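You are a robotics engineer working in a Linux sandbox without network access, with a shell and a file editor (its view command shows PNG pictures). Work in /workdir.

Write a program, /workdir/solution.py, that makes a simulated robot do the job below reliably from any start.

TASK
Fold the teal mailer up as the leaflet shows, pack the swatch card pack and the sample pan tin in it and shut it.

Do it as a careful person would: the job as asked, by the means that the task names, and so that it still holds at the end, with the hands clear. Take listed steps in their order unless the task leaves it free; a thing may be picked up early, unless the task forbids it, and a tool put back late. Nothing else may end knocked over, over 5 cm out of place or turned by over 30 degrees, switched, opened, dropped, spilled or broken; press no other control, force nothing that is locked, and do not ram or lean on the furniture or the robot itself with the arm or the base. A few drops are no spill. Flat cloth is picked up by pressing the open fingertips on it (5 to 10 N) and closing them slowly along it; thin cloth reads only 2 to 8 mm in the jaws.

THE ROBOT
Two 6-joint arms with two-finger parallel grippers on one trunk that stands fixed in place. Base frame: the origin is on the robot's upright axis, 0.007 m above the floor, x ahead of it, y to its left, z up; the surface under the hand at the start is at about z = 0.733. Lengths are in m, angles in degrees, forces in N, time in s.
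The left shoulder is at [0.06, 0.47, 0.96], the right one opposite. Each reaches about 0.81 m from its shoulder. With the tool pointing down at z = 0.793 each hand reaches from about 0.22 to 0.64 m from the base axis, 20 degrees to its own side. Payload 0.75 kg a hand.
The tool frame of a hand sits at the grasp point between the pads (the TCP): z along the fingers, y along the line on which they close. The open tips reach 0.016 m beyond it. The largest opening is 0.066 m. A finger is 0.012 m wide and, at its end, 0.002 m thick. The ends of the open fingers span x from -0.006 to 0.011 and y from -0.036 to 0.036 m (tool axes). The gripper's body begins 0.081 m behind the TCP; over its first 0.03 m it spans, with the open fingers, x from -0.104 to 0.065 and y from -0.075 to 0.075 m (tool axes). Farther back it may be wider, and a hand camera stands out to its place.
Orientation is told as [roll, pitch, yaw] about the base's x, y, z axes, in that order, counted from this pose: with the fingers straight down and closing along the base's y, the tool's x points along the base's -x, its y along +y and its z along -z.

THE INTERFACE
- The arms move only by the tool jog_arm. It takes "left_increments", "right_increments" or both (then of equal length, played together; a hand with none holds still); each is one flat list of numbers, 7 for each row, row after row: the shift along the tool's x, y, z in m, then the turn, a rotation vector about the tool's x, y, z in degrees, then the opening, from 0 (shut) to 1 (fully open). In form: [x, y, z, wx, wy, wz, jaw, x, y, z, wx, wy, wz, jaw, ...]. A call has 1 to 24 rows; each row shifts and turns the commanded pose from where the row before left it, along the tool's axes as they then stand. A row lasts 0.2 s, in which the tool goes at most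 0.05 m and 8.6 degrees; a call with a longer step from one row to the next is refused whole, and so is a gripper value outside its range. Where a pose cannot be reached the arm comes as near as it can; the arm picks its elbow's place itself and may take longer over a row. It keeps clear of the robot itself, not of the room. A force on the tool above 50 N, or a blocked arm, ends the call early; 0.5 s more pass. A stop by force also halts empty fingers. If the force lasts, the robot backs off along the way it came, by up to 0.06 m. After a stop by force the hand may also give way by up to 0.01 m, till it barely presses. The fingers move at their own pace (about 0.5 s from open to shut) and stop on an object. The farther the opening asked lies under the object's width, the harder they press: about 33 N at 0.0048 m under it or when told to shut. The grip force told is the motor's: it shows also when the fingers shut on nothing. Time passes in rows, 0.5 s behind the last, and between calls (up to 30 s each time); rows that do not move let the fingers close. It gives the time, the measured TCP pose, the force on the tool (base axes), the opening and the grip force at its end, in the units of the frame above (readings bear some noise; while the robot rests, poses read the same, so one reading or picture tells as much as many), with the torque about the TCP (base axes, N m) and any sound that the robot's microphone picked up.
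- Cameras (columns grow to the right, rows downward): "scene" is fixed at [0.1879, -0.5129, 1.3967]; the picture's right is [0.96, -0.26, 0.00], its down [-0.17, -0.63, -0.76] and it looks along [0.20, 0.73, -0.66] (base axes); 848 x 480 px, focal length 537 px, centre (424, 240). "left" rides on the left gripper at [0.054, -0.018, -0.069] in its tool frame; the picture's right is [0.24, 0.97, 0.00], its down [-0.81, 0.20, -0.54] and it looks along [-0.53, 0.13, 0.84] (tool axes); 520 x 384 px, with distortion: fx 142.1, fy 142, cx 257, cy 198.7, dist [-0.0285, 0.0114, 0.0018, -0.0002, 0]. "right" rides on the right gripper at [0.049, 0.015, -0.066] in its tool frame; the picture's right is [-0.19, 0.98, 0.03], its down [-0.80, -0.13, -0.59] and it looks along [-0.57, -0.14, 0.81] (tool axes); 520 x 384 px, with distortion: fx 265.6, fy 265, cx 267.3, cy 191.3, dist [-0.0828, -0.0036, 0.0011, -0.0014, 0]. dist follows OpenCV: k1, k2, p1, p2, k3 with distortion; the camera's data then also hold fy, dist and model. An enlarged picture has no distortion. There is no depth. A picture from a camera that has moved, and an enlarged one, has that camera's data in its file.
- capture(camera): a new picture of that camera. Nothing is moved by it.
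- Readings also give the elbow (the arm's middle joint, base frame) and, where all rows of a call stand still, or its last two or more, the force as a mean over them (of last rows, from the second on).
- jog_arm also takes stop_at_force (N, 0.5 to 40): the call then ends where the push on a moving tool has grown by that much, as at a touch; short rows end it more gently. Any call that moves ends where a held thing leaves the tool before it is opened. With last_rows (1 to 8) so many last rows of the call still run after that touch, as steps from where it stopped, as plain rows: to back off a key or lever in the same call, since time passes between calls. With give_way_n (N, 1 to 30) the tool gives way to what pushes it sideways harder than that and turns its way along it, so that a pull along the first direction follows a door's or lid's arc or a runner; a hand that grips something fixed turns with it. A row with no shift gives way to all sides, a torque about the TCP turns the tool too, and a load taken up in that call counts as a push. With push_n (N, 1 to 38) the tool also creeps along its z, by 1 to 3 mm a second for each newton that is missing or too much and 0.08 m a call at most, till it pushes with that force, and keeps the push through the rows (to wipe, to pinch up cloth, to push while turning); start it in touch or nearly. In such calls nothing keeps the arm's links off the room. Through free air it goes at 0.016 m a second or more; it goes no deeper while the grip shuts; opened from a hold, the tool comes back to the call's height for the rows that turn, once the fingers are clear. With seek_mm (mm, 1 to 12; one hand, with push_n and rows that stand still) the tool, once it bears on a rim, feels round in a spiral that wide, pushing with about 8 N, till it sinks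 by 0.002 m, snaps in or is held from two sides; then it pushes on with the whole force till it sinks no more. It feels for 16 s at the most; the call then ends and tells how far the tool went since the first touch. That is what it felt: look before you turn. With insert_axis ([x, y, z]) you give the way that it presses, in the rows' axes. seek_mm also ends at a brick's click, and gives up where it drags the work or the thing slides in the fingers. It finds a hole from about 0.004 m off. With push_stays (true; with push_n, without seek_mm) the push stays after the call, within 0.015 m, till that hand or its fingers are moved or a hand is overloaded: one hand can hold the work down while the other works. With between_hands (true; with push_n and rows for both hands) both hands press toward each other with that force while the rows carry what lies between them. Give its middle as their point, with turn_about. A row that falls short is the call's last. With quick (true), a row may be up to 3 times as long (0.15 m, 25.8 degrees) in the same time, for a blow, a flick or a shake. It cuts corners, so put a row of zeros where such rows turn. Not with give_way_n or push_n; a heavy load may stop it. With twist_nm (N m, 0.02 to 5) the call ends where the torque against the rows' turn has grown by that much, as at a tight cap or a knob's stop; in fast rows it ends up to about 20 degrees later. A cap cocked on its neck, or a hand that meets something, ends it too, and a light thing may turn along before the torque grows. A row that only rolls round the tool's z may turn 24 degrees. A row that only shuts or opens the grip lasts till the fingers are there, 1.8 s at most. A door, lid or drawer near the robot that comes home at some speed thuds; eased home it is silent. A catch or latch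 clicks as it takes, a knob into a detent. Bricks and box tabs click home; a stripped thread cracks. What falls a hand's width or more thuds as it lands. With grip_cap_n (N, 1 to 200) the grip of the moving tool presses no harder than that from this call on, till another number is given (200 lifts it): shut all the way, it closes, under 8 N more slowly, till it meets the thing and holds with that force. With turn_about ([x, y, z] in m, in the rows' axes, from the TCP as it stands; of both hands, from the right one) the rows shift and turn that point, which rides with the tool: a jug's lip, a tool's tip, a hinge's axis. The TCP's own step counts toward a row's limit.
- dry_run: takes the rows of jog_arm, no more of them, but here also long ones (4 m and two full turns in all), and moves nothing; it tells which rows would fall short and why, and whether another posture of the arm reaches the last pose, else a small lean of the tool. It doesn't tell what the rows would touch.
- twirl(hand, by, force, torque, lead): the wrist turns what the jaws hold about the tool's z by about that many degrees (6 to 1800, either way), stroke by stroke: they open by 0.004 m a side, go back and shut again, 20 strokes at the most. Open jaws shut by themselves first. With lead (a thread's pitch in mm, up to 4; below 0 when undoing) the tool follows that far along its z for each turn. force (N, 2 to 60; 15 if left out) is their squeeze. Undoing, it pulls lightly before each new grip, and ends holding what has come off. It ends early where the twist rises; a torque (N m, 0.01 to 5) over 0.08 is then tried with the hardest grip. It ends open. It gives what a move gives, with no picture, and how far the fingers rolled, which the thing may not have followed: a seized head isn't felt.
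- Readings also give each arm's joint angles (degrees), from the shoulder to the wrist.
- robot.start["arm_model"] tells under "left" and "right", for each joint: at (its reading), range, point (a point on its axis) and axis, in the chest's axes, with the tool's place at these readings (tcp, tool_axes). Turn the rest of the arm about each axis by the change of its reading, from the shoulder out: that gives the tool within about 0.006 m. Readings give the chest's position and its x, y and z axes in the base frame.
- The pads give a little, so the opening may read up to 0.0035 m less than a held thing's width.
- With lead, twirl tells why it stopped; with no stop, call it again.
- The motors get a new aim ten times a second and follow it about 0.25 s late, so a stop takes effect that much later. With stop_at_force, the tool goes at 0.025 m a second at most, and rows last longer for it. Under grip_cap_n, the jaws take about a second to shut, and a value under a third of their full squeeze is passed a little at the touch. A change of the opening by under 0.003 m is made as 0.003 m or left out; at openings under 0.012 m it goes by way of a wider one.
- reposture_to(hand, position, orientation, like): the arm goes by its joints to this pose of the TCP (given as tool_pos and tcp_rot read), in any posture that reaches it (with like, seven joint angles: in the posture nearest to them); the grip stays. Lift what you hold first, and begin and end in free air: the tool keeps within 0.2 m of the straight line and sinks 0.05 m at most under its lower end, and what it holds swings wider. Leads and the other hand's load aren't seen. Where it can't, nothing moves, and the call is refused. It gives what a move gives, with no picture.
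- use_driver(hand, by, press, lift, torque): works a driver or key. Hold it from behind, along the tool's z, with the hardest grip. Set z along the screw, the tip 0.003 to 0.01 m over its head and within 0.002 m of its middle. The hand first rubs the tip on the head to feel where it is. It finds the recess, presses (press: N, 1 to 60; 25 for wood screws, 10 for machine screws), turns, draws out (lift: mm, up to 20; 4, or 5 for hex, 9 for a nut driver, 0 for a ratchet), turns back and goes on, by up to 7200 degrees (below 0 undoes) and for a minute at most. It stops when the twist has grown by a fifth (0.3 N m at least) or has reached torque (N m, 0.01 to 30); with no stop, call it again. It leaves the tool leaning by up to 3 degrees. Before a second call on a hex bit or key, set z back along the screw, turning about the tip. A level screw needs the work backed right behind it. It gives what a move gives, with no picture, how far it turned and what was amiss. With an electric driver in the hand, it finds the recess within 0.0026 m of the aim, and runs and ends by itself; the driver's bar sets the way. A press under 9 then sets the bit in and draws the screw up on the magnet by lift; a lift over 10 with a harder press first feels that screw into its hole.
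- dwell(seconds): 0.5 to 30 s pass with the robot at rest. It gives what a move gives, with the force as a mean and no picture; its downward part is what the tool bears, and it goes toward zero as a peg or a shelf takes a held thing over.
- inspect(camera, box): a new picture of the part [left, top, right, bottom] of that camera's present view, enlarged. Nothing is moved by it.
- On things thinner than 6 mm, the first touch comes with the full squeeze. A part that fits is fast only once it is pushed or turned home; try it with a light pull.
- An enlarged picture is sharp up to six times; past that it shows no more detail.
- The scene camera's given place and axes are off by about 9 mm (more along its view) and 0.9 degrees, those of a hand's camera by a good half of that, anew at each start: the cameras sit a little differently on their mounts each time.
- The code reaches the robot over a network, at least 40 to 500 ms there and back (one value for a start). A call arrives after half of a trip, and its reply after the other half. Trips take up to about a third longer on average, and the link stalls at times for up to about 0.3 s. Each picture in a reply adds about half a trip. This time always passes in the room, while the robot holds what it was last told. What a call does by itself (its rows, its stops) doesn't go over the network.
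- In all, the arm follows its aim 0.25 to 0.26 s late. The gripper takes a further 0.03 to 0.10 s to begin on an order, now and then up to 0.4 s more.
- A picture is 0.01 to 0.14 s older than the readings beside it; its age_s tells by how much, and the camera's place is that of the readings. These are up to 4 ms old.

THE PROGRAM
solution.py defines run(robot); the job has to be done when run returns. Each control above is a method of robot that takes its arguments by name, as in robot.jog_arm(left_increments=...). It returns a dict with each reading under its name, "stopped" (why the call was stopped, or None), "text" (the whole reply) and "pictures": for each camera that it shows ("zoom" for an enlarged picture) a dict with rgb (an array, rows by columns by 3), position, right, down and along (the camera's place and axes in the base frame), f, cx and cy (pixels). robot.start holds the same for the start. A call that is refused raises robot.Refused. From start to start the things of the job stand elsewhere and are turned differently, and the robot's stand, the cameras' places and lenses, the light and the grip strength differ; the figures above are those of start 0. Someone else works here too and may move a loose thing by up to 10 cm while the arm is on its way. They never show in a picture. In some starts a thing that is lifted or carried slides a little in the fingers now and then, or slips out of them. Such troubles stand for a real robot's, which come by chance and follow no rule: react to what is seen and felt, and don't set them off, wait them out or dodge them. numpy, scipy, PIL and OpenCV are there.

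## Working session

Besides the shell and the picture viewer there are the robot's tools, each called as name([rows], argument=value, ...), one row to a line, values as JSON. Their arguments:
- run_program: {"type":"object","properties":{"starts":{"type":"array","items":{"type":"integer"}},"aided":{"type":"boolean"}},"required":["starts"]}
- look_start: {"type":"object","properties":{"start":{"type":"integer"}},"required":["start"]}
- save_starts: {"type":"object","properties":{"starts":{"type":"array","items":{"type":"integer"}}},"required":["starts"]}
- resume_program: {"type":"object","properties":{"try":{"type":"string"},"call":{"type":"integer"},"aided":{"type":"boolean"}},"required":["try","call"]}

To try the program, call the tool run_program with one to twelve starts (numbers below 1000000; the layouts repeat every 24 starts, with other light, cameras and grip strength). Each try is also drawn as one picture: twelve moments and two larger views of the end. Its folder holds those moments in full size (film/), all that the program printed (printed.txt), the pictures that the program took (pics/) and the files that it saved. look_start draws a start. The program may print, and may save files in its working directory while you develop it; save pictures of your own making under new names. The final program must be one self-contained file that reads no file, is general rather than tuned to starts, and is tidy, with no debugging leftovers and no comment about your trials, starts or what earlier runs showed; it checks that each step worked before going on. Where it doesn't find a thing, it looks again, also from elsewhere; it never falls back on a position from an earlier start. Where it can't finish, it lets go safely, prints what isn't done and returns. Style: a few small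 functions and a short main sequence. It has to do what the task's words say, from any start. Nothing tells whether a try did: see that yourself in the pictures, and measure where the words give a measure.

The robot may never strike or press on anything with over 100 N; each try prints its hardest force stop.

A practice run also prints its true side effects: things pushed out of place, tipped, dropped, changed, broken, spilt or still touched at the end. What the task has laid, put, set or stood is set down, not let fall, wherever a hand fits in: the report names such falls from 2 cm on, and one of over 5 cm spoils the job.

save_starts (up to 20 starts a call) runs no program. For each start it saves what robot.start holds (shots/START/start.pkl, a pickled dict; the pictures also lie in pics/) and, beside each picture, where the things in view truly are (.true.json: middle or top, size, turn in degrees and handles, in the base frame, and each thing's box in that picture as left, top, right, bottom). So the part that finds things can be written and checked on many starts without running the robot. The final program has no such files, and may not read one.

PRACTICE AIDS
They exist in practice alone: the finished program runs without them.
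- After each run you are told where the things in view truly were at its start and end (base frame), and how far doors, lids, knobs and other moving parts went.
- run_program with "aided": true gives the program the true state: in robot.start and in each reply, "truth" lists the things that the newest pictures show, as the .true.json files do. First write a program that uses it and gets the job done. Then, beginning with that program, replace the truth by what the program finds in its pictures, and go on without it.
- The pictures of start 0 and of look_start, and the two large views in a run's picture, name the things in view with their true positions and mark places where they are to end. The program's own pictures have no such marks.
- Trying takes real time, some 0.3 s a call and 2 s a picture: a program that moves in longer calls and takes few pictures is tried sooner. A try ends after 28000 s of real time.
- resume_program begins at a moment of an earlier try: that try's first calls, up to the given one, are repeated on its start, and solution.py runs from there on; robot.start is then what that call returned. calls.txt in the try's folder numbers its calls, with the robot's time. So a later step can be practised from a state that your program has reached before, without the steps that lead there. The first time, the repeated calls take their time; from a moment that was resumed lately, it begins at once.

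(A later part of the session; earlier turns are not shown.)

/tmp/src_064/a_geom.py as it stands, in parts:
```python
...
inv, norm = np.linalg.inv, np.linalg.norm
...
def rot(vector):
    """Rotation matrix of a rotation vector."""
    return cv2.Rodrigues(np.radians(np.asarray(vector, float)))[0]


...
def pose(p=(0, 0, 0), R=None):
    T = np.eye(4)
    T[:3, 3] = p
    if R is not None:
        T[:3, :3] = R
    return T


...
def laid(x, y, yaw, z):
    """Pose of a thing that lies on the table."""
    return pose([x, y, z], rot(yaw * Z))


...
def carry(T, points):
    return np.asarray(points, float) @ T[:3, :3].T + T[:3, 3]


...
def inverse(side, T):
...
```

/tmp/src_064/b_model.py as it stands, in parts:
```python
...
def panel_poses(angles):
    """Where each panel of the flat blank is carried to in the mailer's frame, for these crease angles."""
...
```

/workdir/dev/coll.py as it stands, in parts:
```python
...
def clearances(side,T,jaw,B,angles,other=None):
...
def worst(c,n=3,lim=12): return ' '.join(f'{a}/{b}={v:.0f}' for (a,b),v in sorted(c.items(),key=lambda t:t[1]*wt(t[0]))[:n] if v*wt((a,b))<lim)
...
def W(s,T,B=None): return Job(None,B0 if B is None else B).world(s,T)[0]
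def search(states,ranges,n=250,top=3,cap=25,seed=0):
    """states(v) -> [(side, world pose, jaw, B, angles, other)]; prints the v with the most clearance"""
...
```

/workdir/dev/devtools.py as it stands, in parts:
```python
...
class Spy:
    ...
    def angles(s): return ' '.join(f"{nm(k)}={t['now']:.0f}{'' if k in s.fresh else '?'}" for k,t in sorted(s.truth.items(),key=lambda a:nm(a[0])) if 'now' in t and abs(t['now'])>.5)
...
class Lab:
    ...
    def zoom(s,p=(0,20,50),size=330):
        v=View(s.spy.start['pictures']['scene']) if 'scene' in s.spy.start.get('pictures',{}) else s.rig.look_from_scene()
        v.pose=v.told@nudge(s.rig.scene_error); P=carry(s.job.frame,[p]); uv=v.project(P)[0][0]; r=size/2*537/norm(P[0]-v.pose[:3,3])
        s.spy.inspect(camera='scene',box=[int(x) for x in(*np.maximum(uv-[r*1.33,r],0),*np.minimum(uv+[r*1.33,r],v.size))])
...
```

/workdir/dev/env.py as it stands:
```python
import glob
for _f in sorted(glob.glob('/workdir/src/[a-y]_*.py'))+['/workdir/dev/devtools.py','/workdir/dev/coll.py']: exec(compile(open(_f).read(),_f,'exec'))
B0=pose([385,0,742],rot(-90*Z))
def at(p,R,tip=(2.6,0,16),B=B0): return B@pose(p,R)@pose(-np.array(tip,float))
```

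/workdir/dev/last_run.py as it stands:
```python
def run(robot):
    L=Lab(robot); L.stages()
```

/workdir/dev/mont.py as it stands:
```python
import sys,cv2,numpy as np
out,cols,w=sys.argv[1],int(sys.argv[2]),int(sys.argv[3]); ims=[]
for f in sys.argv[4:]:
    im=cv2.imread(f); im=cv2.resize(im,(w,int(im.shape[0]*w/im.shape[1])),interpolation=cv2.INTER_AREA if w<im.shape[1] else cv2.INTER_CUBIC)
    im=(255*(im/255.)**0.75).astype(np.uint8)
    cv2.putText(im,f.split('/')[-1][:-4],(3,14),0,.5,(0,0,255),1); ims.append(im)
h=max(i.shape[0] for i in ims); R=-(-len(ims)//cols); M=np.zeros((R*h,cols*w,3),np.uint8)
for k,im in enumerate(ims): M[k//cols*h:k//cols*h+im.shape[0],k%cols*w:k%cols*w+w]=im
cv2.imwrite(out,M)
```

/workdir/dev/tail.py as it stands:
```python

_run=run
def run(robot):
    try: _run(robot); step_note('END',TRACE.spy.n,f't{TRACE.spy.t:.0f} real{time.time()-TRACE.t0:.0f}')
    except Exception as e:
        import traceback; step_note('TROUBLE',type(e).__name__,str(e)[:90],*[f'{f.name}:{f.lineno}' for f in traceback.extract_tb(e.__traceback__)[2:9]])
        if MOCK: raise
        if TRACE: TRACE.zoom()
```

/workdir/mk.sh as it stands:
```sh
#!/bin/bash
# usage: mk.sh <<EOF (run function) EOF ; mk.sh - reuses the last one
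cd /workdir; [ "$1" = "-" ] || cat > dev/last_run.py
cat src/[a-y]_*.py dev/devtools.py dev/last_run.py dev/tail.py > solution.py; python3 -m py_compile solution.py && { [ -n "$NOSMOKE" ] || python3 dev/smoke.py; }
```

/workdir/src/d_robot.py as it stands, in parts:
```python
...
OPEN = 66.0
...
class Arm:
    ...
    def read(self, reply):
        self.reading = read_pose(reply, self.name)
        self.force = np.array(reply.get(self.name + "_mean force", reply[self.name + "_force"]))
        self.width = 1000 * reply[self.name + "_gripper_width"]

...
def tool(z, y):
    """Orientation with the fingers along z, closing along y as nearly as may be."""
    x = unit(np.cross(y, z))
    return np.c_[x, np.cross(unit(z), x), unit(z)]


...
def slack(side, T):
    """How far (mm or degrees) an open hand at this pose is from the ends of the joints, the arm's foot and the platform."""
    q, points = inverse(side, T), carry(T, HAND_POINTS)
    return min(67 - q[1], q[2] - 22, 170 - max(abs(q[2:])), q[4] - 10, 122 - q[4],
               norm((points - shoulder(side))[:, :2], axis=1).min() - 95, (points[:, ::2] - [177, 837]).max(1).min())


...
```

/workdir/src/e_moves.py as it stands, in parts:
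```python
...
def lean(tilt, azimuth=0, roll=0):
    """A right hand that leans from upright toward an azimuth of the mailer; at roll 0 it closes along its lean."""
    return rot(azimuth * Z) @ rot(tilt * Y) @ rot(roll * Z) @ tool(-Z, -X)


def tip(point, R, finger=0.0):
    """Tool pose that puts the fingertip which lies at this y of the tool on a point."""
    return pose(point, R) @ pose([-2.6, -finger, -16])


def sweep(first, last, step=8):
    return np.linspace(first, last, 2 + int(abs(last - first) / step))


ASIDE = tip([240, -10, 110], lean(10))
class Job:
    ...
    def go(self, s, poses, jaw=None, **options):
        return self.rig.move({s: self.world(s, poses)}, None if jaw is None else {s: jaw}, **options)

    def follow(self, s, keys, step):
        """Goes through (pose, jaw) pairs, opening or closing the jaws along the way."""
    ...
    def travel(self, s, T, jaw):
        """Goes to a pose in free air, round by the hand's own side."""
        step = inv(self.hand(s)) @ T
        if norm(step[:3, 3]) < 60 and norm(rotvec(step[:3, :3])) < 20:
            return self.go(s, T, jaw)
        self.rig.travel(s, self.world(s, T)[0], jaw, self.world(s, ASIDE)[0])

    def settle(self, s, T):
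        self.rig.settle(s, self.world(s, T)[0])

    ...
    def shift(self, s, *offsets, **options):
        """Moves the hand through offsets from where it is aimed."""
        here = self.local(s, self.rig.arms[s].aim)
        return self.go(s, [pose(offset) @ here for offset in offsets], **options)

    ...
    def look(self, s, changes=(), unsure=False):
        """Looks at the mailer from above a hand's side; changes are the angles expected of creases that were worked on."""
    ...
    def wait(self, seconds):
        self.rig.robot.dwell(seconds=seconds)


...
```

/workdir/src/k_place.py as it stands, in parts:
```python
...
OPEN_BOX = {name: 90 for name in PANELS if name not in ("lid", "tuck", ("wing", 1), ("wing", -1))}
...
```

```bash
cd /workdir && for s in 13 15; do echo "--- $s"; grep -v '^#' runs/065_start$s/log.txt | awk '/\[/{p=0} /\[latch_inner\]/{p=1} p' | grep -v 'w66' | cut -c1-140; done; ls runs/065_start18; tail -30 runs/065_start18/printed.txt | cut -c1-300
```

```text
--- 13
453 [latch_inner] R(78 0 11) e(-4 5 5) F(5 -3 8) w24 box(-1 3 0 y1 t0) Rinn=94 Rout=89 Rtop=72
454 R(79 0 11) e(-5 5 5) F(-8 5 3) w25 box(-1 3 0 y1 t0) 
455 R(80 0 11) e(-1 5 5) F(-8 6 0) w8 box(-1 4 1 y1 t0) Rinn=111 Rout=90 Rtop=70 front=86
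456 R(80 0 11) e(-1 5 5) F(-7 6 0) w8 box(-1 4 1 y1 t0) 
457 R(80 0 11) e(-1 5 5) F(-7 6 0) w9 box(-1 4 1 y0 t0) 
458 R(80 0 7) e(-1 5 8) F(7 -1 12) w9 box(-1 4 0 y0 t0) Rinn=106 Rtop=74
459 R(80 0 3) e(-1 6 7) F(6 -1 9) w9 box(-1 4 0 y0 t0) Rinn=102 Rtop=78
460 R(80 0 11) e(1 3 -1) F(-7 5 -7) w9 box(1 2 0 y-1 t0) 
461 R(80 0 11) e(1 2 -1) F(-1 0 0) w30 box(1 2 0 y-1 t0) 
462 R(80 0 81) e(-2 2 2) F(1 0 -4) w30 box(1 1 0 y-1 t0) 
528 [latch_inner] L(-78 0 11) e(2 3 4) F(-6 -4 3) w24 box(-1 -1 0 y0 t0) Linn=84 Ltop=82
529 L(-79 0 11) e(2 3 3) F(10 6 0) w25 box(-1 -1 1 y0 t0) 
530 L(-80 0 11) e(-1 4 4) F(8 6 0) w8 box(-2 0 1 y0 t0) Linn=111 Ltop=69
531 L(-80 0 11) e(-1 4 4) F(6 5 0) w8 box(-2 0 1 y0 t0) 
532 L(-80 0 11) e(-2 3 3) F(4 4 0) w9 box(-2 -1 0 y1 t0) 
533 L(-80 0 7) e(-2 3 7) F(-5 -4 10) w9 box(-2 -1 0 y1 t0) Linn=109 Ltop=71
534 L(-80 0 3) e(-2 4 9) F(-7 -6 11) w9 box(-2 -1 0 y1 t0) Linn=101 Ltop=79
535 L(-80 0 -1) e(-2 5 8) F(-10 -5 10) w9 box(-2 -1 0 y1 t0)  heard: click
536 L(-80 0 11) e(-3 2 -3) F(9 6 -2) w9 box(-3 -2 2 y1 t2) 
537 L(-80 0 11) e(-2 3 2) F(7 5 -5) w30 box(-4 -2 2 y2 t2) Linn=99
538 L(-80 0 81) e(0 2 3) F(0 0 -5) w30 box(-4 -2 2 y1 t2) 
--- 15
418 [latch_inner] R(78 0 11) e(-4 5 6) F(7 -2 8) w24 box(-1 3 0 y1 t0) Rinn=92 Rout=89 Rtop=74
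419 R(79 0 11) e(-6 5 6) F(-10 7 1) w24 box(-1 3 0 y1 t0) 
420 R(80 0 11) e(-2 6 5) F(-6 5 1) w8 box(-2 4 0 y1 t0) Rinn=111 Rout=90 Rtop=69
421 R(80 0 11) e(-2 6 5) F(-6 5 1) w8 box(-2 4 0 y1 t0) 
422 R(80 0 11) e(-2 6 5) F(-7 7 0) w9 box(-2 4 0 y1 t0) 
423 R(80 0 7) e(-2 6 9) F(9 -5 14) w9 box(-2 4 0 y1 t0) 
424 R(80 0 3) e(-2 7 13) F(13 -8 19) w9 box(-2 4 0 y1 t0) Rinn=107 Rtop=73 front=86
425 R(80 0 -1) e(-2 8 11) F(12 -6 14) w9 box(-2 4 0 y1 t0) Rinn=100 Rtop=80 heard: click
426 R(80 0 11) e(1 3 -1) F(-9 7 -8) w9 box(1 1 0 y0 t0) back=88
427 R(80 0 11) e(1 3 -1) F(-8 6 -5) w30 box(1 1 0 y0 t0) 
428 R(80 0 81) e(0 2 -1) F(2 0 -6) w30 box(1 1 0 y0 t0) 
500 [latch_inner] L(-78 0 11) e(4 3 5) F(-1 -1 3) w24 box(1 0 0 y0 t0) Linn=79 Ltop=86
501 L(-79 0 11) e(4 3 4) F(11 6 1) w25 box(1 0 0 y0 t0) 
502 L(-80 0 11) e(0 2 5) F(4 1 0) w8 box(0 0 0 y0 t0) Linn=111 Ltop=70
503 L(-80 0 11) e(0 2 5) F(5 2 0) w8 box(0 0 0 y0 t0) 
504 L(-80 0 11) e(0 2 5) F(5 2 0) w9 box(0 0 0 y0 t0) 
505 L(-80 0 7) e(0 3 8) F(-7 -6 16) w9 box(0 0 0 y0 t0) Linn=105 Ltop=75
506 L(-80 0 3) e(0 4 7) F(-10 -5 14) w9 box(0 0 0 y0 t0) Linn=100 Ltop=81 heard: click
507 L(-80 0 11) e(-2 2 -1) F(10 5 -2) w9 box(-2 -2 0 y1 t0) 
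508 L(-80 0 11) e(-3 1 0) F(-4 -2 0) w30 box(-2 -2 0 y1 t1) Linn=98
509 L(-80 0 81) e(-1 3 0) F(0 0 -5) w30 box(-2 -2 0 y1 t1) 
calls.txt
crease_lid.ck
film
film.png
fold_sides.ck
fold_walls.ck
log.txt
looks.pkl
moves.pkl
over.pkl
pack.ck
pics
printed.txt
shut.ck
solution.py
steps.txt
```

```bash
cd /workdir && cat > /tmp/t.py <<'E'
exec(open('/workdir/dev/env.py').read())
def over_lid(lid, behind, pitch, jaw, tilt, e, gap=0, x=0):
    point = carry(panel_poses({"back": 89.5, "lid": lid})["lid"], [x, 209.3 - behind, -gap])
    R=rot(pitch*X)@rot(tilt*Y)@tool(-Z,e*Y)
    return tip(point, R, e*jaw/2), jaw
A={**OPEN_BOX,('wing',1):89,('wing',-1):89}
Lp=W(-1,pose([190,-25,280], lean(43)) @ pose([-52, 0, 68]))
for e in (1,-1):
  for tilt in (20,30,40):
    print('e',e,'tilt',tilt)
    for lid,tuck,b,p,j in ((3,67,-30,0,66),(3,67,14,0,66),(45,67,16,0,66),(52,67,33,-4,62),(52,118,33,21,37),(70,118,33,39,37),(72,100,33,0,66),(91,88,33,-3,66)):
        T,j=over_lid(lid,b,p,j,tilt,e)
        out=[]
        for B in (B0,laid(400,20,-88,742),laid(360,-20,-93,742)):
            c=clearances(1,W(1,T,B),j,B,{**A,'lid':lid,'tuck':tuck},(Lp,66)); out.append(worst(c,2,14))
        print('  ',lid,tuck,inverse(1,W(1,T)).round(),' | '.join(out))
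E
python3 /tmp/t.py
```

```text
e 1 tilt 20
   3 67 [ 49.  35.  62.  14.  68. 136.]  |  | 
   3 67 [ 49.  38.  66.  15.  62. 134.] f+/lid=3 f+/tuck=3 | f+/lid=3 f+/tuck=3 | f+/lid=3 f+/tuck=3
   45 67 [ 54.  32.  81.  15.  51. 136.]  |  | 
   52 67 [ 52.  36.  77.  19.  54. 133.]  |  | 
   52 118 [ 59.  31.  91. -13.  30. 155.]  |  | joint/q5=8
   70 118 [  66.   33.  101.  -70.   25. -151.]  |  | 
   72 100 [ 54.  35.  84.  16.  46. 135.]  |  | 
   91 88 [ 54.  38.  83.  20.  46. 132.]  |  | 
e 1 tilt 30
   3 67 [ 47.  31.  73.  24.  56. 126.]  |  | 
   3 67 [ 46.  33.  77.  27.  50. 123.] f+/lid=3 f+/tuck=3 | f+/lid=3 f+/tuck=3 | f+/lid=3 f+/tuck=3
   45 67 [ 52.  29.  90.  29.  40. 123.]  |  | 
   52 67 [ 49.  33.  87.  32.  44. 120.]  |  | 
   52 118 [ 56.  29.  99.   4.  16. 137.] joint/q4lo=8 |  | joint/q4lo=5
   70 118 [  63.   31.  108. -107.   16. -116.] joint/q4lo=8 f-/front=3 | joint/q4lo=5 f-/front=3 | f-/front=3
   72 100 [ 52.  32.  93.  32.  35. 118.]  |  | 
   91 88 [ 51.  35.  92.  37.  36. 115.]  |  | 
e 1 tilt 40
   3 67 [ 44.  28.  83.  39.  47. 112.]  |  | 
   3 67 [ 44.  31.  85.  44.  42. 106.] f+/lid=3 f+/tuck=3 | f+/lid=3 f+/tuck=3 | f+/lid=3 f+/tuck=3
   45 67 [ 49.  27.  98.  51.  33. 101.]  |  | 
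   52 67 [ 47.  31.  95.  53.  37. 100.]  |  | 
   52 118 [ 53.  28. 105.  72.  10.  68.] joint/q4lo=2 | joint/q4lo=6 | joint/q4lo=-2
   70 118 [  59.   32.  112. -164.   18.  -63.] f-/front=0 joint/q3=6 | joint/q3=-1 f-/front=0 | f-/front=0
   72 100 [ 50.  31. 100.  59.  29.  92.]  |  | 
   91 88 [49. 34. 99. 62. 31. 89.]  |  | 
e -1 tilt 20
   3 67 [ 50.  36.  60.  14.  69. -44.]  |  | 
   3 67 [ 49.  38.  65.  15.  62. -46.] f-/lid=3 f-/tuck=3 | f-/lid=3 f-/tuck=3 | f-/lid=3 f-/tuck=3
   45 67 [ 54.  33.  79.  15.  52. -43.]  |  | 
   52 67 [ 52.  37.  76.  19.  55. -46.]  |  | 
   52 118 [ 59.  31.  90. -13.  31. -25.]  |  | 
   70 118 [ 67.  33. 100. -69.  26.  28.]  |  | 
   72 100 [ 55.  36.  82.  16.  46. -45.]  |  | 
   91 88 [ 54.  38.  82.  19.  47. -47.]  |  | 
e -1 tilt 30
   3 67 [ 47.  31.  72.  24.  57. -53.]  |  | 
   3 67 [ 47.  34.  76.  26.  51. -56.] f-/lid=3 f-/tuck=3 | f-/lid=3 f-/tuck=3 | f-/lid=3 f-/tuck=3
   45 67 [ 52.  29.  89.  28.  41. -56.]  |  | 
   52 67 [ 50.  33.  86.  32.  44. -59.]  |  | 
   52 118 [ 57.  29.  98.   3.  17. -42.] joint/q4lo=9 |  | joint/q4lo=6
   70 118 [  63.   32.  107. -104.   16.   61.] joint/q4lo=8 | joint/q4lo=5 | 
   72 100 [ 52.  33.  92.  32.  36. -60.]  |  | 
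   91 88 [ 52.  35.  91.  36.  36. -63.]  |  | 
e -1 tilt 40
   3 67 [ 44.  28.  81.  39.  47. -66.]  |  | 
   3 67 [ 44.  31.  84.  43.  42. -73.] f-/lid=3 f-/tuck=3 | f-/lid=3 f-/tuck=3 | f-/lid=3 f-/tuck=3
   45 67 [ 49.  28.  97.  50.  33. -78.]  |  | 
   52 67 [ 47.  31.  94.  52.  37. -79.]  |  | 
   52 118 [  53.   28.  104.   67.   10. -108.] joint/q4lo=2 | joint/q4lo=6 | joint/q4lo=-2
   70 118 [  60.   31.  112. -162.   17.  115.] f+/front=1 joint/q3=8 | joint/q3=1 f+/front=1 | f+/front=1
   72 100 [ 50.  31.  99.  57.  30. -86.]  |  | 
   91 88 [ 49.  34.  98.  61.  31. -89.]  |  | 
```

```bash
cd /workdir && NOSMOKE=1 ./mk.sh <<'E'
def astride_lid(lid, behind, pitch, jaw, gap=0):
    point = carry(panel_poses({"back": 89.5, "lid": lid})["lid"], [0, 209.3 - behind, -gap])
    return tip(point, rot(pitch * X) @ lean(12, 0, 90), -jaw / 2), jaw

def run(robot):
    L=Lab(robot,'065_start13/shut'); job=L.job; s=1
    job.travel(s, ASIDE, OPEN)
    job.look(-s)
    lid=job.angles['lid']
    job.travel(s, *astride_lid(lid, -40, 0, OPEN, 6))
    job.settle(s, astride_lid(lid, -25, 0, OPEN, 6)[0])
    job.follow(s,[astride_lid(lid, 14, 0, OPEN, 6)],5)
    for a,b in ((lid,15),(15,30),(30,45)):
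        job.follow(s,[astride_lid(t, 15, 0, OPEN) for t in sweep(a,b)],4)
    job.follow(s,[astride_lid(51, 33, -4, OPEN)],3)
    L.zoom()
    job.look(-s,{'lid':50,'tuck':68})
    for p,j in ((0,58),(8,51),(15,44),(21,37)):
        job.follow(s,[astride_lid(52, 33, p, j)],2)
    L.zoom()
    job.look(-s,{'lid':52,'tuck':115})
    for a in (58,64,70):
        job.follow(s,[astride_lid(a, 33, a-31, 37)],2)
    job.follow(s,[astride_lid(71, 33, 20, 45)],3)
    job.follow(s,[astride_lid(72, 33, 0, 66)],3)
    job.look(-s,{'lid':72,'tuck':100})
    job.follow(s,[astride_lid(a, 33, 0, 66,-3) for a in sweep(72,92)],3)
    job.wait(30)
    job.follow(s,[astride_lid(90, 33, 0, 66,40)],5)
    job.wait(30)
    job.shift(s,[100,0,0])
    L.zoom()
E
python3 - <<'E'
exec(open('/workdir/dev/env.py').read())
print(lean(12,0,90), rot(12*Y)@tool(-Z,-Y))
E
```

```text
[[ 1.  -0.  -0.2]
 [-0.  -1.   0. ]
 [-0.2  0.  -1. ]] [[ 1.   0.  -0.2]
 [ 0.  -1.   0. ]
 [-0.2  0.  -1. ]]
```

resume_program(try="065_start13", call=762, aided=true)

```text
start 13: the program ran to its end; ended at 2336 s after 69 calls; force stops 0; side effects: post box lid is still touched; post box flap is still touched; picture: runs/066_start13/film.png
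truly, at the start (base frame, m): teal mailer middle [0.416, -0.055, 0.75], turned 125.0 degrees; swatch card pack middle [0.423, -0.324, 0.758], turned 131.0 degrees; teal mailer inside top [0.413, -0.057, 0.752], turned 125.0 degrees; sample pan tin middle [0.407, 0.246, 0.758], turned 146.0 degrees; teal mailer lid middle [0.286, -0.147, 0.75], turned to -0.0 degrees (shut 90.0, open 0.0); teal mailer back wall middle [0.35, -0.101, 0.75], turned to -0.0 degrees (shut 90.0, open 0.0); teal mailer left lid wing middle [0.339, -0.223, 0.75], turned to 0.0 degrees (shut 90.0, open 0.0); teal mailer left back ear middle [0.411, -0.184, 0.75], turned to 0.0 degrees (shut 90.0, open 0.0); teal mailer tuck flap middle [0.224, -0.19, 0.75], turned to -0.0 degrees (shut 90.0, open 0.0); teal mailer right lid wing middle [0.232, -0.071, 0.75], turned to 0.0 degrees (shut 90.0, open 0.0); teal mailer right back ear middle [0.292, -0.017, 0.75], turned to 0.0 degrees (shut 90.0, open 0.0); teal mailer right inner wall middle [0.314, 0.089, 0.75], turned to -0.0 degrees (shut 90.0, open 0.0); teal mailer right wall top middle [0.332, 0.063, 0.75], turned to -0.0 degrees (shut 90.0, open 0.0); teal mailer right outer wall middle [0.351, 0.037, 0.75], turned to -0.0 degrees (shut 90.0, open 0.0); teal mailer left outer wall middle [0.481, -0.147, 0.75], turned to -0.0 degrees (shut 90.0, open 0.0); teal mailer left wall top middle [0.5, -0.173, 0.75], turned to -0.0 degrees (shut 90.0, open 0.0)
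truly, at the end (base frame, m): teal mailer middle [0.258, 0.01, 0.746], turned -94.0 degrees; swatch card pack middle [0.26, 0.055, 0.755], turned -13.0 degrees; teal mailer inside top [0.262, 0.01, 0.749], turned -94.0 degrees; sample pan tin middle [0.256, -0.012, 0.757], turned -4.0 degrees; teal mailer lid middle [0.288, 0.012, 0.861], turned to 3.5 degrees (shut 90.0, open 0.0); teal mailer right lid wing middle [0.262, -0.059, 0.858], turned to 88.9 degrees (shut 90.0, open 0.0); teal mailer tuck flap middle [0.252, 0.016, 0.912], turned to 70.4 degrees (shut 90.0, open 0.0); teal mailer back wall middle [0.304, 0.008, 0.783], turned to 90.4 degrees (shut 90.0, open 0.0); teal mailer left lid wing middle [0.273, 0.085, 0.854], turned to 88.4 degrees (shut 90.0, open 0.0); teal mailer right inner wall middle [0.248, -0.064, 0.779], turned to 97.5 degrees (shut 90.0, open 0.0); teal mailer left wall top middle [0.255, 0.093, 0.802], turned to 80.1 degrees (shut 90.0, open 0.0); teal mailer front wall middle [0.203, 0.015, 0.766], turned to 89.5 degrees (shut 90.0, open 0.0); teal mailer left inner wall middle [0.259, 0.088, 0.775], turned to 99.1 degrees (shut 90.0, open 0.0); teal mailer left back ear middle [0.288, 0.089, 0.776], turned to 89.5 degrees (shut 90.0, open 0.0); teal mailer left outer wall middle [0.26, 0.095, 0.773], turned to 89.6 degrees (shut 90.0, open 0.0); teal mailer left front ear middle [0.231, 0.093, 0.767], turned to 89.4 degrees (shut 90.0, open 0.0)
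truly, parts that move: teal mailer lid turns from 90 (shut) to 0 (open) degrees: -0 at the start, -3.1 to 18.4 on the way, 3.5 at the end; teal mailer back wall turns from 90 (shut) to 0 (open) degrees: -0 at the start, -0 to 91.3 on the way, 90.4 at the end; teal mailer left lid wing turns from 90 (shut) to 0 (open) degrees: 0 at the start, 0 to 149.6 on the way, 88.4 at the end; teal mailer left back ear turns from 90 (shut) to 0 (open) degrees: 0 at the start, -20.1 to 133.5 on the way, 89.5 at the end; teal mailer tuck flap turns from 90 (shut) to 0 (open) degrees: -0 at the start, -0 to 112.5 on the way, 70.4 at the end; teal mailer right lid wing turns from 90 (shut) to 0 (open) degrees: 0 at the start, -0.6 to 148.9 on the way, 88.9 at the end; teal mailer right back ear turns from 90 (shut) to 0 (open) degrees: 0 at the start, -21.7 to 140.5 on the way, 89.5 at the end; teal mailer right inner wall turns from 90 (shut) to 0 (open) degrees: -0 at the start, -0.1 to 110.6 on the way, 97.5 at the end
```

```bash
cd /workdir; grep -v 'stops so far' runs/066_start13/log.txt | head -22 | cut -c1-150
```

```text
763 [run] R(240 -10 110) e(0 0 -1) F(1 -2 1) w66 box(2 -1 0 y0 t0) Lbe=89 Lfe=89 Linn=99 Lout=90 Ltop=80 Lwin=89 Rbe=89 Rfe=89 Rinn=97 Rout=90 Rtop=82
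764 L(-127 6 213) e(0 -1 0) F(-3 -8 -1) w66 box(2 -1 0 y0 t0) 
# 765 run L q88 front=89 back=90 tuck=62 Rfe=89 Rbe=89 Rwin=89 Rout=90 Rtop=82(+8) Rinn=97(-7) Lfe=89 Lbe=89 Lwin=89 Lout=90 Ltop=80(+10) Linn=99(-9)
767 R(0 28 199) e(0 -3 -2) F(8 -7 -2) w66 box(-3 2 0 y2 t0) lid=-1
768 R(0 28 184) e(-1 -2 -1) F(-14 12 2) w66 box(-3 2 0 y2 t0) 
769 R(0 28 184) e(1 0 -1) F(-9 8 0) w66 box(-3 2 0 y2 t0) 
770 R(0 28 145) e(-1 1 4) F(-5 5 3) w66 box(-3 2 0 y2 t0) 
771 R(0 -1 142) e(1 3 2) F(-10 10 0) w66 box(-2 -10 0 y0 t0) lid=4
772 R(0 -21 134) e(1 2 3) F(-11 9 1) w66 box(-2 -30 0 y-1 t0) 
773 R(0 -39 121) e(0 3 3) F(-10 9 1) w66 box(-3 -48 0 y-1 t0) back=91
774 R(0 -32 105) e(0 1 1) F(9 -7 -1) w66 box(-4 -49 0 y-1 t0) lid=2
777 L(-127 6 213) e(0 -1 1) F(-3 -7 -1) w66 box(-4 -49 0 y-1 t0) 
# 778 run L q73 d [2 1 -1]
779 R(0 -28 102) e(0 3 2) F(-9 7 -1) w57 box(-1 -43 1 y-2 t1) lid=3
780 R(0 -25 99) e(-1 2 2) F(-10 6 -2) w52 box(-1 -44 1 y-2 t1) 
781 R(0 -21 97) e(-1 2 2) F(-9 6 0) w46 box(-1 -45 1 y-1 t1) lid=4 tuck=69
782 R(0 -17 96) e(-1 1 3) F(-9 5 0) w37 box(-2 -46 1 y-1 t2) lid=6 tuck=73
785 L(-127 6 213) e(0 1 1) F(3 8 -1) w66 box(-2 -46 1 y-1 t2) 
# 786 run L q44 d [2 3 3] lid=6(+3) tuck=73(+19)
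787 L(-398 -70 245) e(-2 -1 0) F(2 6 2) w66 box(-2 -46 1 y-1 t2) 
789 L(-270 -29 284) e(2 -1 -2) F(-4 -4 -3) w66 box(-2 -46 1 y0 t2) 
791 L(-269 -35 284) e(1 0 -2) F(-3 -6 -4) w66 box(-2 -46 1 y0 t2) 
```

```bash
cd /workdir && NOSMOKE=1 ./mk.sh <<'E'
def straddle(lid, tuck, out, gap=0):
    poses = panel_poses({"back": 89.5, "lid": lid, "tuck": tuck})
    front, rear = carry(poses["tuck"], [0, 209.3 + out, -gap]), carry(poses["lid"], [0, 209.3 - out, -gap])
    jaw = norm(front - rear)
    return tip(front, rot(max(lid + tuck / 2 - 90, -5) * X) @ lean(12, 0, 90), jaw / 2), jaw

def run(robot):
    L=Lab(robot,'065_start13/shut'); job=L.job; s=1
    job.travel(s, ASIDE, OPEN)
    job.look(-s)
    lid,tuck=job.angles['lid'],job.angles['tuck']
    T,jaw=straddle(lid,tuck,16)
    job.travel(s, pose([130,0,40])@T, jaw)
    job.go(s, pose([0,0,40])@T)
    job.settle(s, pose(10*Z)@T)
    for a,b in ((lid,15),(15,30),(30,50)):
        job.follow(s,[straddle(t, tuck+10, 16,-1) for t in sweep(a,b)],3)
    for r in (22,28,33):
        job.follow(s,[straddle(51, tuck+10, r,-1)],2)
    L.zoom()
    job.look(-s,{'lid':50,'tuck':75})
    for t in (85,96,107,118):
        job.follow(s,[straddle(52, t, 33)],2)
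    L.zoom()
    job.look(-s,{'lid':52,'tuck':115})
    for a in (58,64,70):
        job.follow(s,[straddle(a, 118, 33)],2)
    for t in (100,70,30):
        job.follow(s,[straddle(72, t, 33)],3)
    job.look(-s,{'lid':72,'tuck':100})
    job.follow(s,[straddle(a, 0,33,-3) for a in sweep(72,92)],3)
    job.wait(30)
    job.shift(s,40*Z)
    job.wait(30)
    job.shift(s,[100,0,0])
    L.zoom()
E
```

```text
(no output)
```

resume_program(try="065_start13", call=762, aided=true)

```text
start 13: the program ran to its end; ended at 2192 s after 10 calls; force stops 0; side effects: none; picture: runs/067_start13/film.png
truly, at the start (base frame, m): teal mailer middle [0.416, -0.055, 0.75], turned 125.0 degrees; swatch card pack middle [0.423, -0.324, 0.758], turned 131.0 degrees; teal mailer inside top [0.413, -0.057, 0.752], turned 125.0 degrees; sample pan tin middle [0.407, 0.246, 0.758], turned 146.0 degrees; teal mailer lid middle [0.286, -0.147, 0.75], turned to -0.0 degrees (shut 90.0, open 0.0); teal mailer back wall middle [0.35, -0.101, 0.75], turned to -0.0 degrees (shut 90.0, open 0.0); teal mailer left lid wing middle [0.339, -0.223, 0.75], turned to 0.0 degrees (shut 90.0, open 0.0); teal mailer left back ear middle [0.411, -0.184, 0.75], turned to 0.0 degrees (shut 90.0, open 0.0); teal mailer tuck flap middle [0.224, -0.19, 0.75], turned to -0.0 degrees (shut 90.0, open 0.0); teal mailer right lid wing middle [0.232, -0.071, 0.75], turned to 0.0 degrees (shut 90.0, open 0.0); teal mailer right back ear middle [0.292, -0.017, 0.75], turned to 0.0 degrees (shut 90.0, open 0.0); teal mailer right inner wall middle [0.314, 0.089, 0.75], turned to -0.0 degrees (shut 90.0, open 0.0); teal mailer right wall top middle [0.332, 0.063, 0.75], turned to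 -0.0 degrees (shut 90.0, open 0.0); teal mailer right outer wall middle [0.351, 0.037, 0.75], turned to -0.0 degrees (shut 90.0, open 0.0); teal mailer left outer wall middle [0.481, -0.147, 0.75], turned to -0.0 degrees (shut 90.0, open 0.0); teal mailer left wall top middle [0.5, -0.173, 0.75], turned to -0.0 degrees (shut 90.0, open 0.0)
truly, at the end (base frame, m): teal mailer middle [0.397, -0.003, 0.75], turned -90.0 degrees; swatch card pack middle [0.403, 0.037, 0.761], turned -9.0 degrees; teal mailer inside top [0.401, -0.003, 0.752], turned -90.0 degrees; sample pan tin middle [0.403, -0.027, 0.761], turned 0.0 degrees; teal mailer tuck flap middle [0.428, -0.003, 0.92], turned to 62.2 degrees (shut 90.0, open 0.0); teal mailer lid middle [0.45, -0.003, 0.858], turned to -1.1 degrees (shut 90.0, open 0.0); teal mailer right lid wing middle [0.428, -0.076, 0.859], turned to 89.0 degrees (shut 90.0, open 0.0); teal mailer left lid wing middle [0.429, 0.069, 0.859], turned to 88.6 degrees (shut 90.0, open 0.0); teal mailer right wall top middle [0.397, -0.083, 0.809], turned to 81.8 degrees (shut 90.0, open 0.0); teal mailer back wall middle [0.449, -0.003, 0.78], turned to 89.9 degrees (shut 90.0, open 0.0); teal mailer left wall top middle [0.397, 0.077, 0.809], turned to 80.0 degrees (shut 90.0, open 0.0); teal mailer right back ear middle [0.426, -0.083, 0.778], turned to 89.4 degrees (shut 90.0, open 0.0); teal mailer right inner wall middle [0.397, -0.08, 0.781], turned to 97.4 degrees (shut 90.0, open 0.0); teal mailer right outer wall middle [0.397, -0.087, 0.78], turned to 89.6 degrees (shut 90.0, open 0.0); teal mailer left inner wall middle [0.397, 0.073, 0.781], turned to 99.2 degrees (shut 90.0, open 0.0); teal mailer front wall middle [0.345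, -0.003, 0.779], turned to 89.0 degrees (shut 90.0, open 0.0)
truly, parts that move: teal mailer lid turns from 90 (shut) to 0 (open) degrees: -0 at the start, -1.1 to -0 on the way, -1.1 at the end; teal mailer back wall turns from 90 (shut) to 0 (open) degrees: -0 at the start, -0 to 89.9 on the way, 89.9 at the end; teal mailer left lid wing turns from 90 (shut) to 0 (open) degrees: 0 at the start, 0 to 88.6 on the way, 88.6 at the end; teal mailer left back ear turns from 90 (shut) to 0 (open) degrees: 0 at the start, 0 to 0 on the way, 0 at the end; teal mailer tuck flap turns from 90 (shut) to 0 (open) degrees: -0 at the start, -0 to 62.2 on the way, 62.2 at the end; teal mailer right lid wing turns from 90 (shut) to 0 (open) degrees: 0 at the start, 0 to 89 on the way, 89 at the end; teal mailer right back ear turns from 90 (shut) to 0 (open) degrees: 0 at the start, 0 to 89.4 on the way, 89.4 at the end; teal mailer right inner wall turns from 90 (shut) to 0 (open) degrees: -0 at the start, -0 to 97.4 on the way, 97.4 at the end
```

```bash
cd /workdir; grep -v 'stops so far' runs/067_start13/log.txt | head -40 | cut -c1-150
```

```text
763 [run] R(240 -10 110) e(0 0 -1) F(1 -2 1) w66 box(2 -1 0 y0 t0) Lbe=89 Lfe=89 Linn=99 Lout=90 Ltop=80 Lwin=89 Rbe=89 Rfe=89 Rinn=97 Rout=90 Rtop=82
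764 L(-127 6 213) e(0 -1 1) F(-3 -8 -1) w66 box(2 -1 0 y0 t0) 
# 765 run L q91 front=89 back=90 tuck=62 Rfe=89 Rbe=89 Rwin=89 Rout=90 Rtop=82(+8) Rinn=97(-7) Lfe=89 Lbe=89 Lwin=89 Lout=90 Ltop=80(+10) Linn=99(-9)
767 R(130 55 207) e(0 -1 -1) F(6 -9 -2) w29 box(-1 0 0 y0 t0) 
768 R(0 55 207) e(12 -13 -7) F(3 -3 0) w29 box(-1 0 0 y0 t0) 
769 R(0 55 177) e(6 -8 -2) F(1 -1 1) w29 box(-1 0 0 y0 t0) 
#  !! 770 right hand out of reach, : row 1 (row 1: the arm is stretched; short by 0.023 m and 1.0 degrees)
770 R(6 48 176) e(0 0 0) F(3 -2 1) w29 box(-1 0 0 y0 t0) 
# TROUBLE Trouble a pose was out of reach settle:847 settle:649 move:625 _traced:1639 _traced:1627 play:610
```

```bash
cd /workdir && sed -i 's/lean(12, 0, 90)/lean(np.interp(lid, [0, 50], [33, 15]), 0, 90)/' dev/last_run.py && NOSMOKE=1 ./mk.sh -
```

```text
(no output)
```

resume_program(try="065_start13", call=762, aided=true)

```text
start 13: the program ran to its end; ended at 2311 s after 42 calls; force stops 0; side effects: none; picture: runs/068_start13/film.png
truly, at the start (base frame, m): teal mailer middle [0.416, -0.055, 0.75], turned 125.0 degrees; swatch card pack middle [0.423, -0.324, 0.758], turned 131.0 degrees; teal mailer inside top [0.413, -0.057, 0.752], turned 125.0 degrees; sample pan tin middle [0.407, 0.246, 0.758], turned 146.0 degrees; teal mailer lid middle [0.286, -0.147, 0.75], turned to -0.0 degrees (shut 90.0, open 0.0); teal mailer back wall middle [0.35, -0.101, 0.75], turned to -0.0 degrees (shut 90.0, open 0.0); teal mailer left lid wing middle [0.339, -0.223, 0.75], turned to 0.0 degrees (shut 90.0, open 0.0); teal mailer left back ear middle [0.411, -0.184, 0.75], turned to 0.0 degrees (shut 90.0, open 0.0); teal mailer tuck flap middle [0.224, -0.19, 0.75], turned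 to -0.0 degrees (shut 90.0, open 0.0); teal mailer right lid wing middle [0.232, -0.071, 0.75], turned to 0.0 degrees (shut 90.0, open 0.0); teal mailer right back ear middle [0.292, -0.017, 0.75], turned to 0.0 degrees (shut 90.0, open 0.0); teal mailer right inner wall middle [0.314, 0.089, 0.75], turned to -0.0 degrees (shut 90.0, open 0.0); teal mailer right wall top middle [0.332, 0.063, 0.75], turned to -0.0 degrees (shut 90.0, open 0.0); teal mailer right outer wall middle [0.351, 0.037, 0.75], turned to -0.0 degrees (shut 90.0, open 0.0); teal mailer left outer wall middle [0.481, -0.147, 0.75], turned to -0.0 degrees (shut 90.0, open 0.0); teal mailer left wall top middle [0.5, -0.173, 0.75], turned to -0.0 degrees (shut 90.0, open 0.0)
truly, at the end (base frame, m): teal mailer middle [0.413, -0.003, 0.75], turned -91.0 degrees; swatch card pack middle [0.416, 0.038, 0.761], turned -9.0 degrees; teal mailer inside top [0.417, -0.003, 0.752], turned -91.0 degrees; sample pan tin middle [0.415, -0.027, 0.761], turned -1.0 degrees; teal mailer right lid wing middle [0.41, -0.075, 0.822], turned to 89.0 degrees (shut 90.0, open 0.0); teal mailer right wall top middle [0.412, -0.083, 0.809], turned to 81.8 degrees (shut 90.0, open 0.0); teal mailer right front ear middle [0.383, -0.083, 0.778], turned to 89.4 degrees (shut 90.0, open 0.0); teal mailer right outer wall middle [0.412, -0.087, 0.78], turned to 89.6 degrees (shut 90.0, open 0.0); teal mailer right inner wall middle [0.412, -0.08, 0.781], turned to 97.4 degrees (shut 90.0, open 0.0); teal mailer tuck flap middle [0.36, -0.002, 0.86], turned to 56.2 degrees (shut 90.0, open 0.0); teal mailer lid middle [0.424, -0.003, 0.838], turned to 51.9 degrees (shut 90.0, open 0.0); teal mailer front wall middle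 [0.362, -0.002, 0.779], turned to 90.0 degrees (shut 90.0, open 0.0); teal mailer back wall middle [0.464, -0.004, 0.78], turned to 91.2 degrees (shut 90.0, open 0.0); teal mailer left lid wing middle [0.412, 0.069, 0.822], turned to 88.6 degrees (shut 90.0, open 0.0); teal mailer left wall top middle [0.415, 0.077, 0.809], turned to 80.0 degrees (shut 90.0, open 0.0); teal mailer left inner wall middle [0.415, 0.073, 0.781], turned to 99.2 degrees (shut 90.0, open 0.0)
truly, parts that move: teal mailer lid turns from 90 (shut) to 0 (open) degrees: -0 at the start, -1.1 to 84.5 on the way, 51.9 at the end; teal mailer back wall turns from 90 (shut) to 0 (open) degrees: -0 at the start, -0 to 91.3 on the way, 91.2 at the end; teal mailer left lid wing turns from 90 (shut) to 0 (open) degrees: 0 at the start, 0 to 88.8 on the way, 88.6 at the end; teal mailer left back ear turns from 90 (shut) to 0 (open) degrees: 0 at the start, 0 to 0 on the way, 0 at the end; teal mailer tuck flap turns from 90 (shut) to 0 (open) degrees: -0 at the start, -0 to 107.2 on the way, 56.2 at the end; teal mailer right lid wing turns from 90 (shut) to 0 (open) degrees: 0 at the start, 0 to 89 on the way, 89 at the end; teal mailer right back ear turns from 90 (shut) to 0 (open) degrees: 0 at the start, 0 to 89.5 on the way, 89.5 at the end; teal mailer right inner wall turns from 90 (shut) to 0 (open) degrees: -0 at the start, -0 to 97.4 on the way, 97.4 at the end
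```

```bash
cd /workdir; grep -v 'stops so far' runs/068_start13/log.txt | sed -n 4,44p | cut -c1-150
```

```text
767 R(130 55 207) e(0 -2 -2) F(3 -8 -1) w29 box(-1 0 0 y0 t0) 
768 R(0 55 207) e(0 -1 -1) F(8 -10 -3) w29 box(-1 0 0 y0 t0) 
769 R(0 55 177) e(0 -1 -1) F(-2 2 3) w29 box(-1 0 0 y0 t0) 
770 R(0 55 177) e(0 -1 -4) F(7 -8 -1) w29 box(-1 0 0 y0 t0) 
771 R(0 55 177) e(0 0 1) F(4 -3 1) w29 box(-1 0 0 y0 t0) 
772 R(0 24 157) e(1 2 7) F(-8 10 1) w26 box(-1 0 0 y0 t0) back=91 lid=10 tuck=74
773 R(0 0 143) e(2 1 7) F(-3 5 1) w26 box(-1 0 0 y0 t0) lid=23 tuck=78
774 R(0 -25 116) e(0 0 7) F(0 0 5) w26 box(-1 0 0 y0 t0) lid=45 tuck=77
775 R(0 -26 111) e(-1 1 8) F(-9 9 2) w37 box(-1 0 0 y0 t0) 
776 R(0 -26 107) e(-1 -2 5) F(6 -5 2) w47 box(-1 0 0 y0 t0) lid=47 tuck=74
777 R(0 -26 104) e(-1 -2 4) F(-4 2 6) w54 box(-1 0 0 y0 t0) lid=49
780 L(-127 6 213) e(0 0 1) F(-4 -9 -1) w66 box(-1 0 0 y0 t0) 
# 781 run L q86 lid=49 tuck=74
782 R(0 -25 101) e(-1 -1 7) F(-8 7 1) w52 box(0 0 0 y1 t0) tuck=86
783 R(0 -22 99) e(-2 -1 7) F(-9 5 0) w46 box(-1 2 0 y0 t0) tuck=94
784 R(0 -20 97) e(-2 -2 7) F(-7 4 0) w40 box(-1 4 0 y0 t0) tuck=101
785 R(0 -17 96) e(-2 -3 8) F(-9 4 1) w36 box(-2 7 0 y0 t0) lid=50 tuck=105
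788 L(-127 6 213) e(0 0 0) F(-4 -8 -1) w66 box(-2 7 0 y0 t0) 
# 789 run L q86 tuck=105
790 R(0 -20 89) e(-2 -2 7) F(0 -1 4) w36 box(-1 9 0 y0 t0) lid=57 tuck=103
791 R(0 -23 81) e(-2 -1 11) F(0 -3 9) w37 box(-1 9 0 y0 t0) front=91 lid=59
792 R(0 -25 73) e(-4 2 17) F(1 0 12) w37 box(-2 10 0 y0 t0) tuck=107
793 R(0 -30 71) e(-4 2 15) F(5 -1 -2) w45 box(-2 11 0 y0 t0) front=89 lid=62 tuck=91
794 R(0 -38 74) e(-3 1 7) F(6 -4 2) w55 box(-2 11 0 y0 t0) lid=68 tuck=67
795 R(0 -43 84) e(-2 3 7) F(7 -5 1) w64 box(-2 10 0 y0 t0) 
796 L(-127 6 213) e(-1 -1 0) F(-3 -9 -1) w66 box(-2 10 0 y0 t0) 
# 797 run L q85 lid=68 tuck=67
798 R(0 -48 56) e(-2 1 12) F(-6 5 2) w64 box(0 -1 0 y0 t0) lid=84 tuck=56
800 R(0 -48 96) e(0 1 5) F(1 1 -4) w64 box(0 -2 0 y0 t0) lid=58
802 R(100 -48 96) e(-1 0 4) F(-7 6 -2) w64 box(2 -2 0 y0 t0) lid=52
# END 804 t2311 real163
```

```bash
cd /workdir && ls runs/068_start13/pics | grep png; python3 dev/mont.py /tmp/m.png 2 700 $(ls runs/068_start13/pics/*.png | sed -n '2,5p')
```

```text
833_zoom.png
846_scene.png
847_zoom.png
849_zoom.png
854_scene.png
855_zoom.png
857_zoom.png
865_zoom.png
871_scene.png
872_zoom.png
```

View /tmp/m.png

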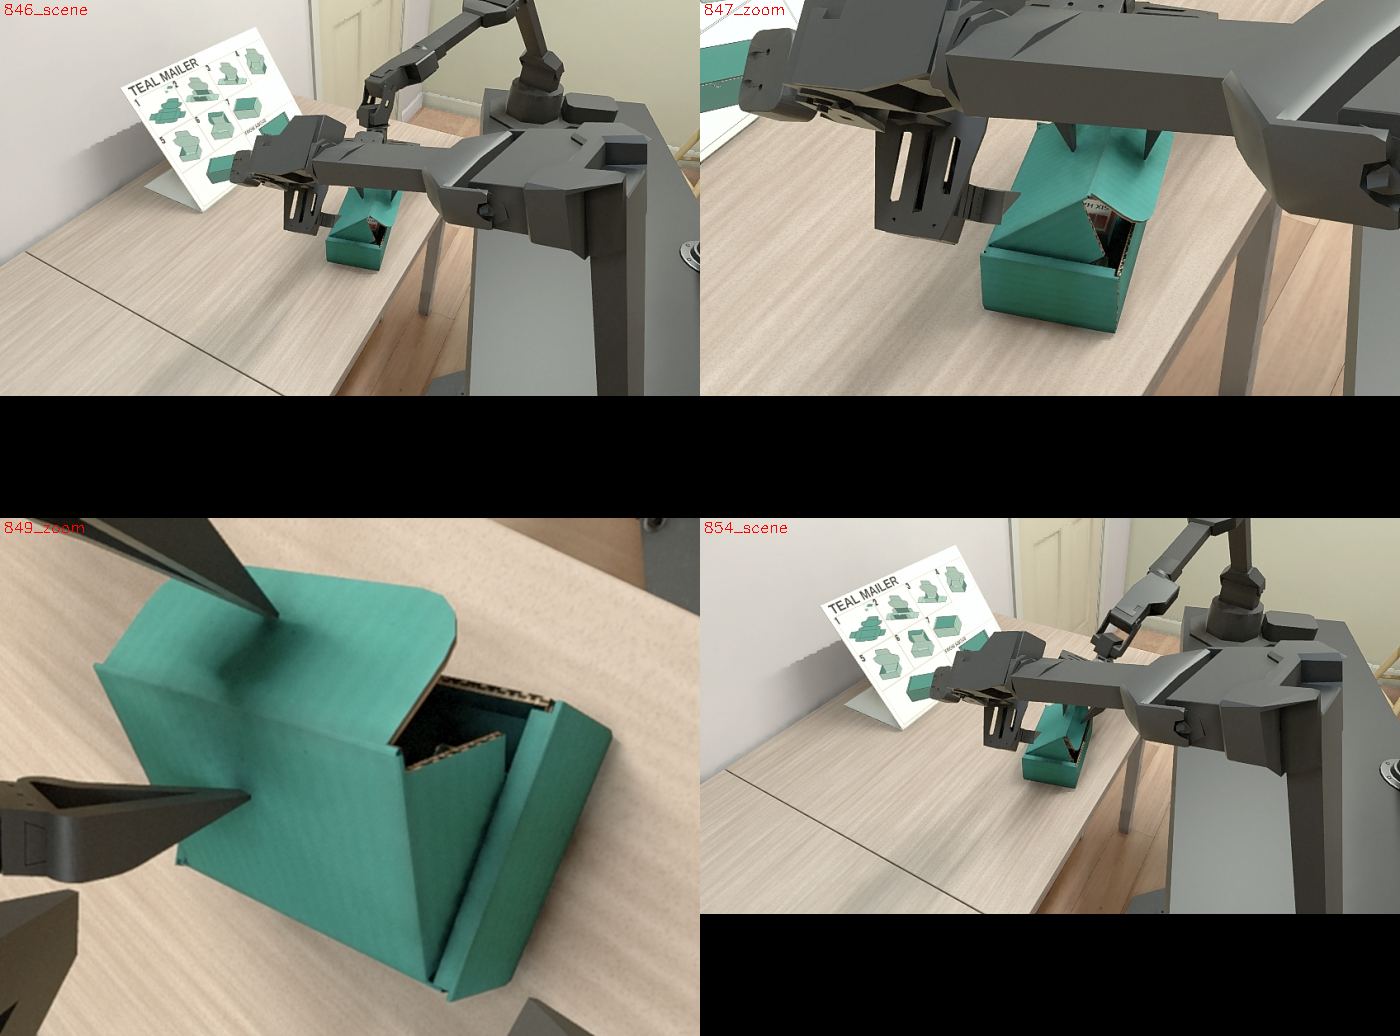

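```bash
cd /workdir && cat > /tmp/t.py <<'E'
exec(open('/workdir/dev/env.py').read())
def straddle(lid, tuck, out, gap=0,x=-25):
    poses = panel_poses({"back": 89.5, "lid": lid, "tuck": tuck})
    front, rear = carry(poses["tuck"], [x, 209.3 + out, -gap]), carry(poses["lid"], [x, 209.3 - out, -gap])
    jaw = norm(front - rear)
    return tip(front, rot(max(lid + tuck / 2 - 90, -5) * X) @ lean(np.interp(lid, [0, 50], [36, 20]), 0, 90), jaw / 2), jaw
A={**OPEN_BOX,('wing',1):89,('wing',-1):89,'lid':52,'tuck':70}
Bs=[laid(400,-15,-92,742),laid(380,15,-88,742)]
def states(v):
    out=[]
    for B in Bs:
        T,j=straddle(52,70,35)
        for gap in (0,15):
            out.append((-1,W(-1,tip([50,53+gap,v[3]],lean(*v[:3])),B),0,B,A,(W(1,T,B),j)))
    return out
search(states,[(30,85),(-5,40),(-180,180),(35,50)],n=300,top=4)
for B in Bs+[laid(400,20,-90,742)]:
    print([ (round(slack(1,W(1,pose(dz*Z)@straddle(l,t,o)[0],B))),inverse(1,W(1,pose(dz*Z)@straddle(l,t,o)[0],B))[[2,4]].round()) for l,t,o,dz in ((0,65,16,30),(0,65,16,0),(25,75,16,0),(50,75,16,0),(52,125,35,0),(70,125,35,0),(92,0,33,0))])
E
python3 /tmp/t.py
```

```text
[ 36.  32. 120.  50.] 11 f-/back=3 d405/other=10 | joint/q1=7 | f-/back=3 d405/other=10 | 
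[30. 29. 59. 50.] 13 f-/back=3 d405/other=12 | joint/q1=8 | f-/back=3 d405/other=12 | 
[ 30.  34. 138.  50.] 10 d405/other=10 f-/lid=2 | joint/q1=6 d405/other=10 | d405/other=10 f-/lid=2 | d405/other=10
[ 36.  33. 133.  50.] 9 f-/lid=2 d405/other=9 | joint/q1=6 | f-/lid=2 d405/other=9 | 
[(27, array([57., 64.])), (25, array([60., 60.])), (28, array([66., 59.])), (28, array([69., 58.])), (21, array([86., 31.])), (19, array([95., 29.])), (27, array([80., 43.]))]
[(23, array([49., 67.])), (22, array([53., 62.])), (25, array([60., 62.])), (25, array([63., 60.])), (23, array([82., 33.])), (19, array([92., 29.])), (25, array([75., 45.]))]
[(18, array([41., 69.])), (18, array([46., 65.])), (21, array([53., 64.])), (21, array([57., 63.])), (25, array([77., 35.])), (20, array([87., 30.])), (22, array([70., 48.]))]
```

```bash
cd /workdir && cat >> /tmp/t.py <<'E'
E
sed -i '/^search/,$d' /tmp/t.py && cat >> /tmp/t.py <<'E'
for Bs in ([laid(400,-15,-90,742)],[laid(380,-15,-90,742)]):
  res=[]
  for t,a,r in product(range(35,80,10),range(10,41,10),range(-180,180,20)):
    S=states((t,a,r,50)); C=[clearances(*s) for s in S]; res.append((min(map(margin,C)),t,a,r,' | '.join(worst(c,2,20) for c in C)))
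  for r in sorted(res)[::-1][:8]: print(round(r[0]),*r[1:])
  print()
E
python3 /tmp/t.py
```

```text
10 35 30 20 f+/back=3 f-/back=3 | joint/q1=9
10 35 30 -60 f+/back=3 f+/lid=3 | joint/q1=9
10 35 30 40 f+/back=3 f-/back=3 | joint/q1=9
10 35 30 -40 f+/lid=2 f+/back=3 | joint/q1=9
8 35 30 120 d405/other=8 f-/back=3 | joint/q1=10 d405/other=17
8 35 30 60 f-/lid=2 f-/Lwin=2 | joint/q1=10
7 35 30 100 f-/lid=2 f-/back=3 | d405/other=8 joint/q1=10
7 35 30 -80 f+/lid=2 f+/back=3 | joint/q1=10

13 35 40 120 d405/other=15 f-/back=4 | joint/q1=9
12 35 40 -80 f+/back=4 f+/lid=4 | joint/q1=8
12 35 40 40 f-/back=4 joint/q1=11 | joint/q1=8
12 35 40 -60 f+/back=4 joint/q1=11 | joint/q1=8
11 35 40 140 f-/lid=3 f-/Lwin=3 | joint/q1=9
11 35 40 20 rail/other=13 f+/back=4 | joint/q1=8
11 35 40 -100 f+/lid=3 f+/back=3 | joint/q1=8
11 35 40 -160 f-/lid=3 f+/lid=3 | joint/q1=9
```

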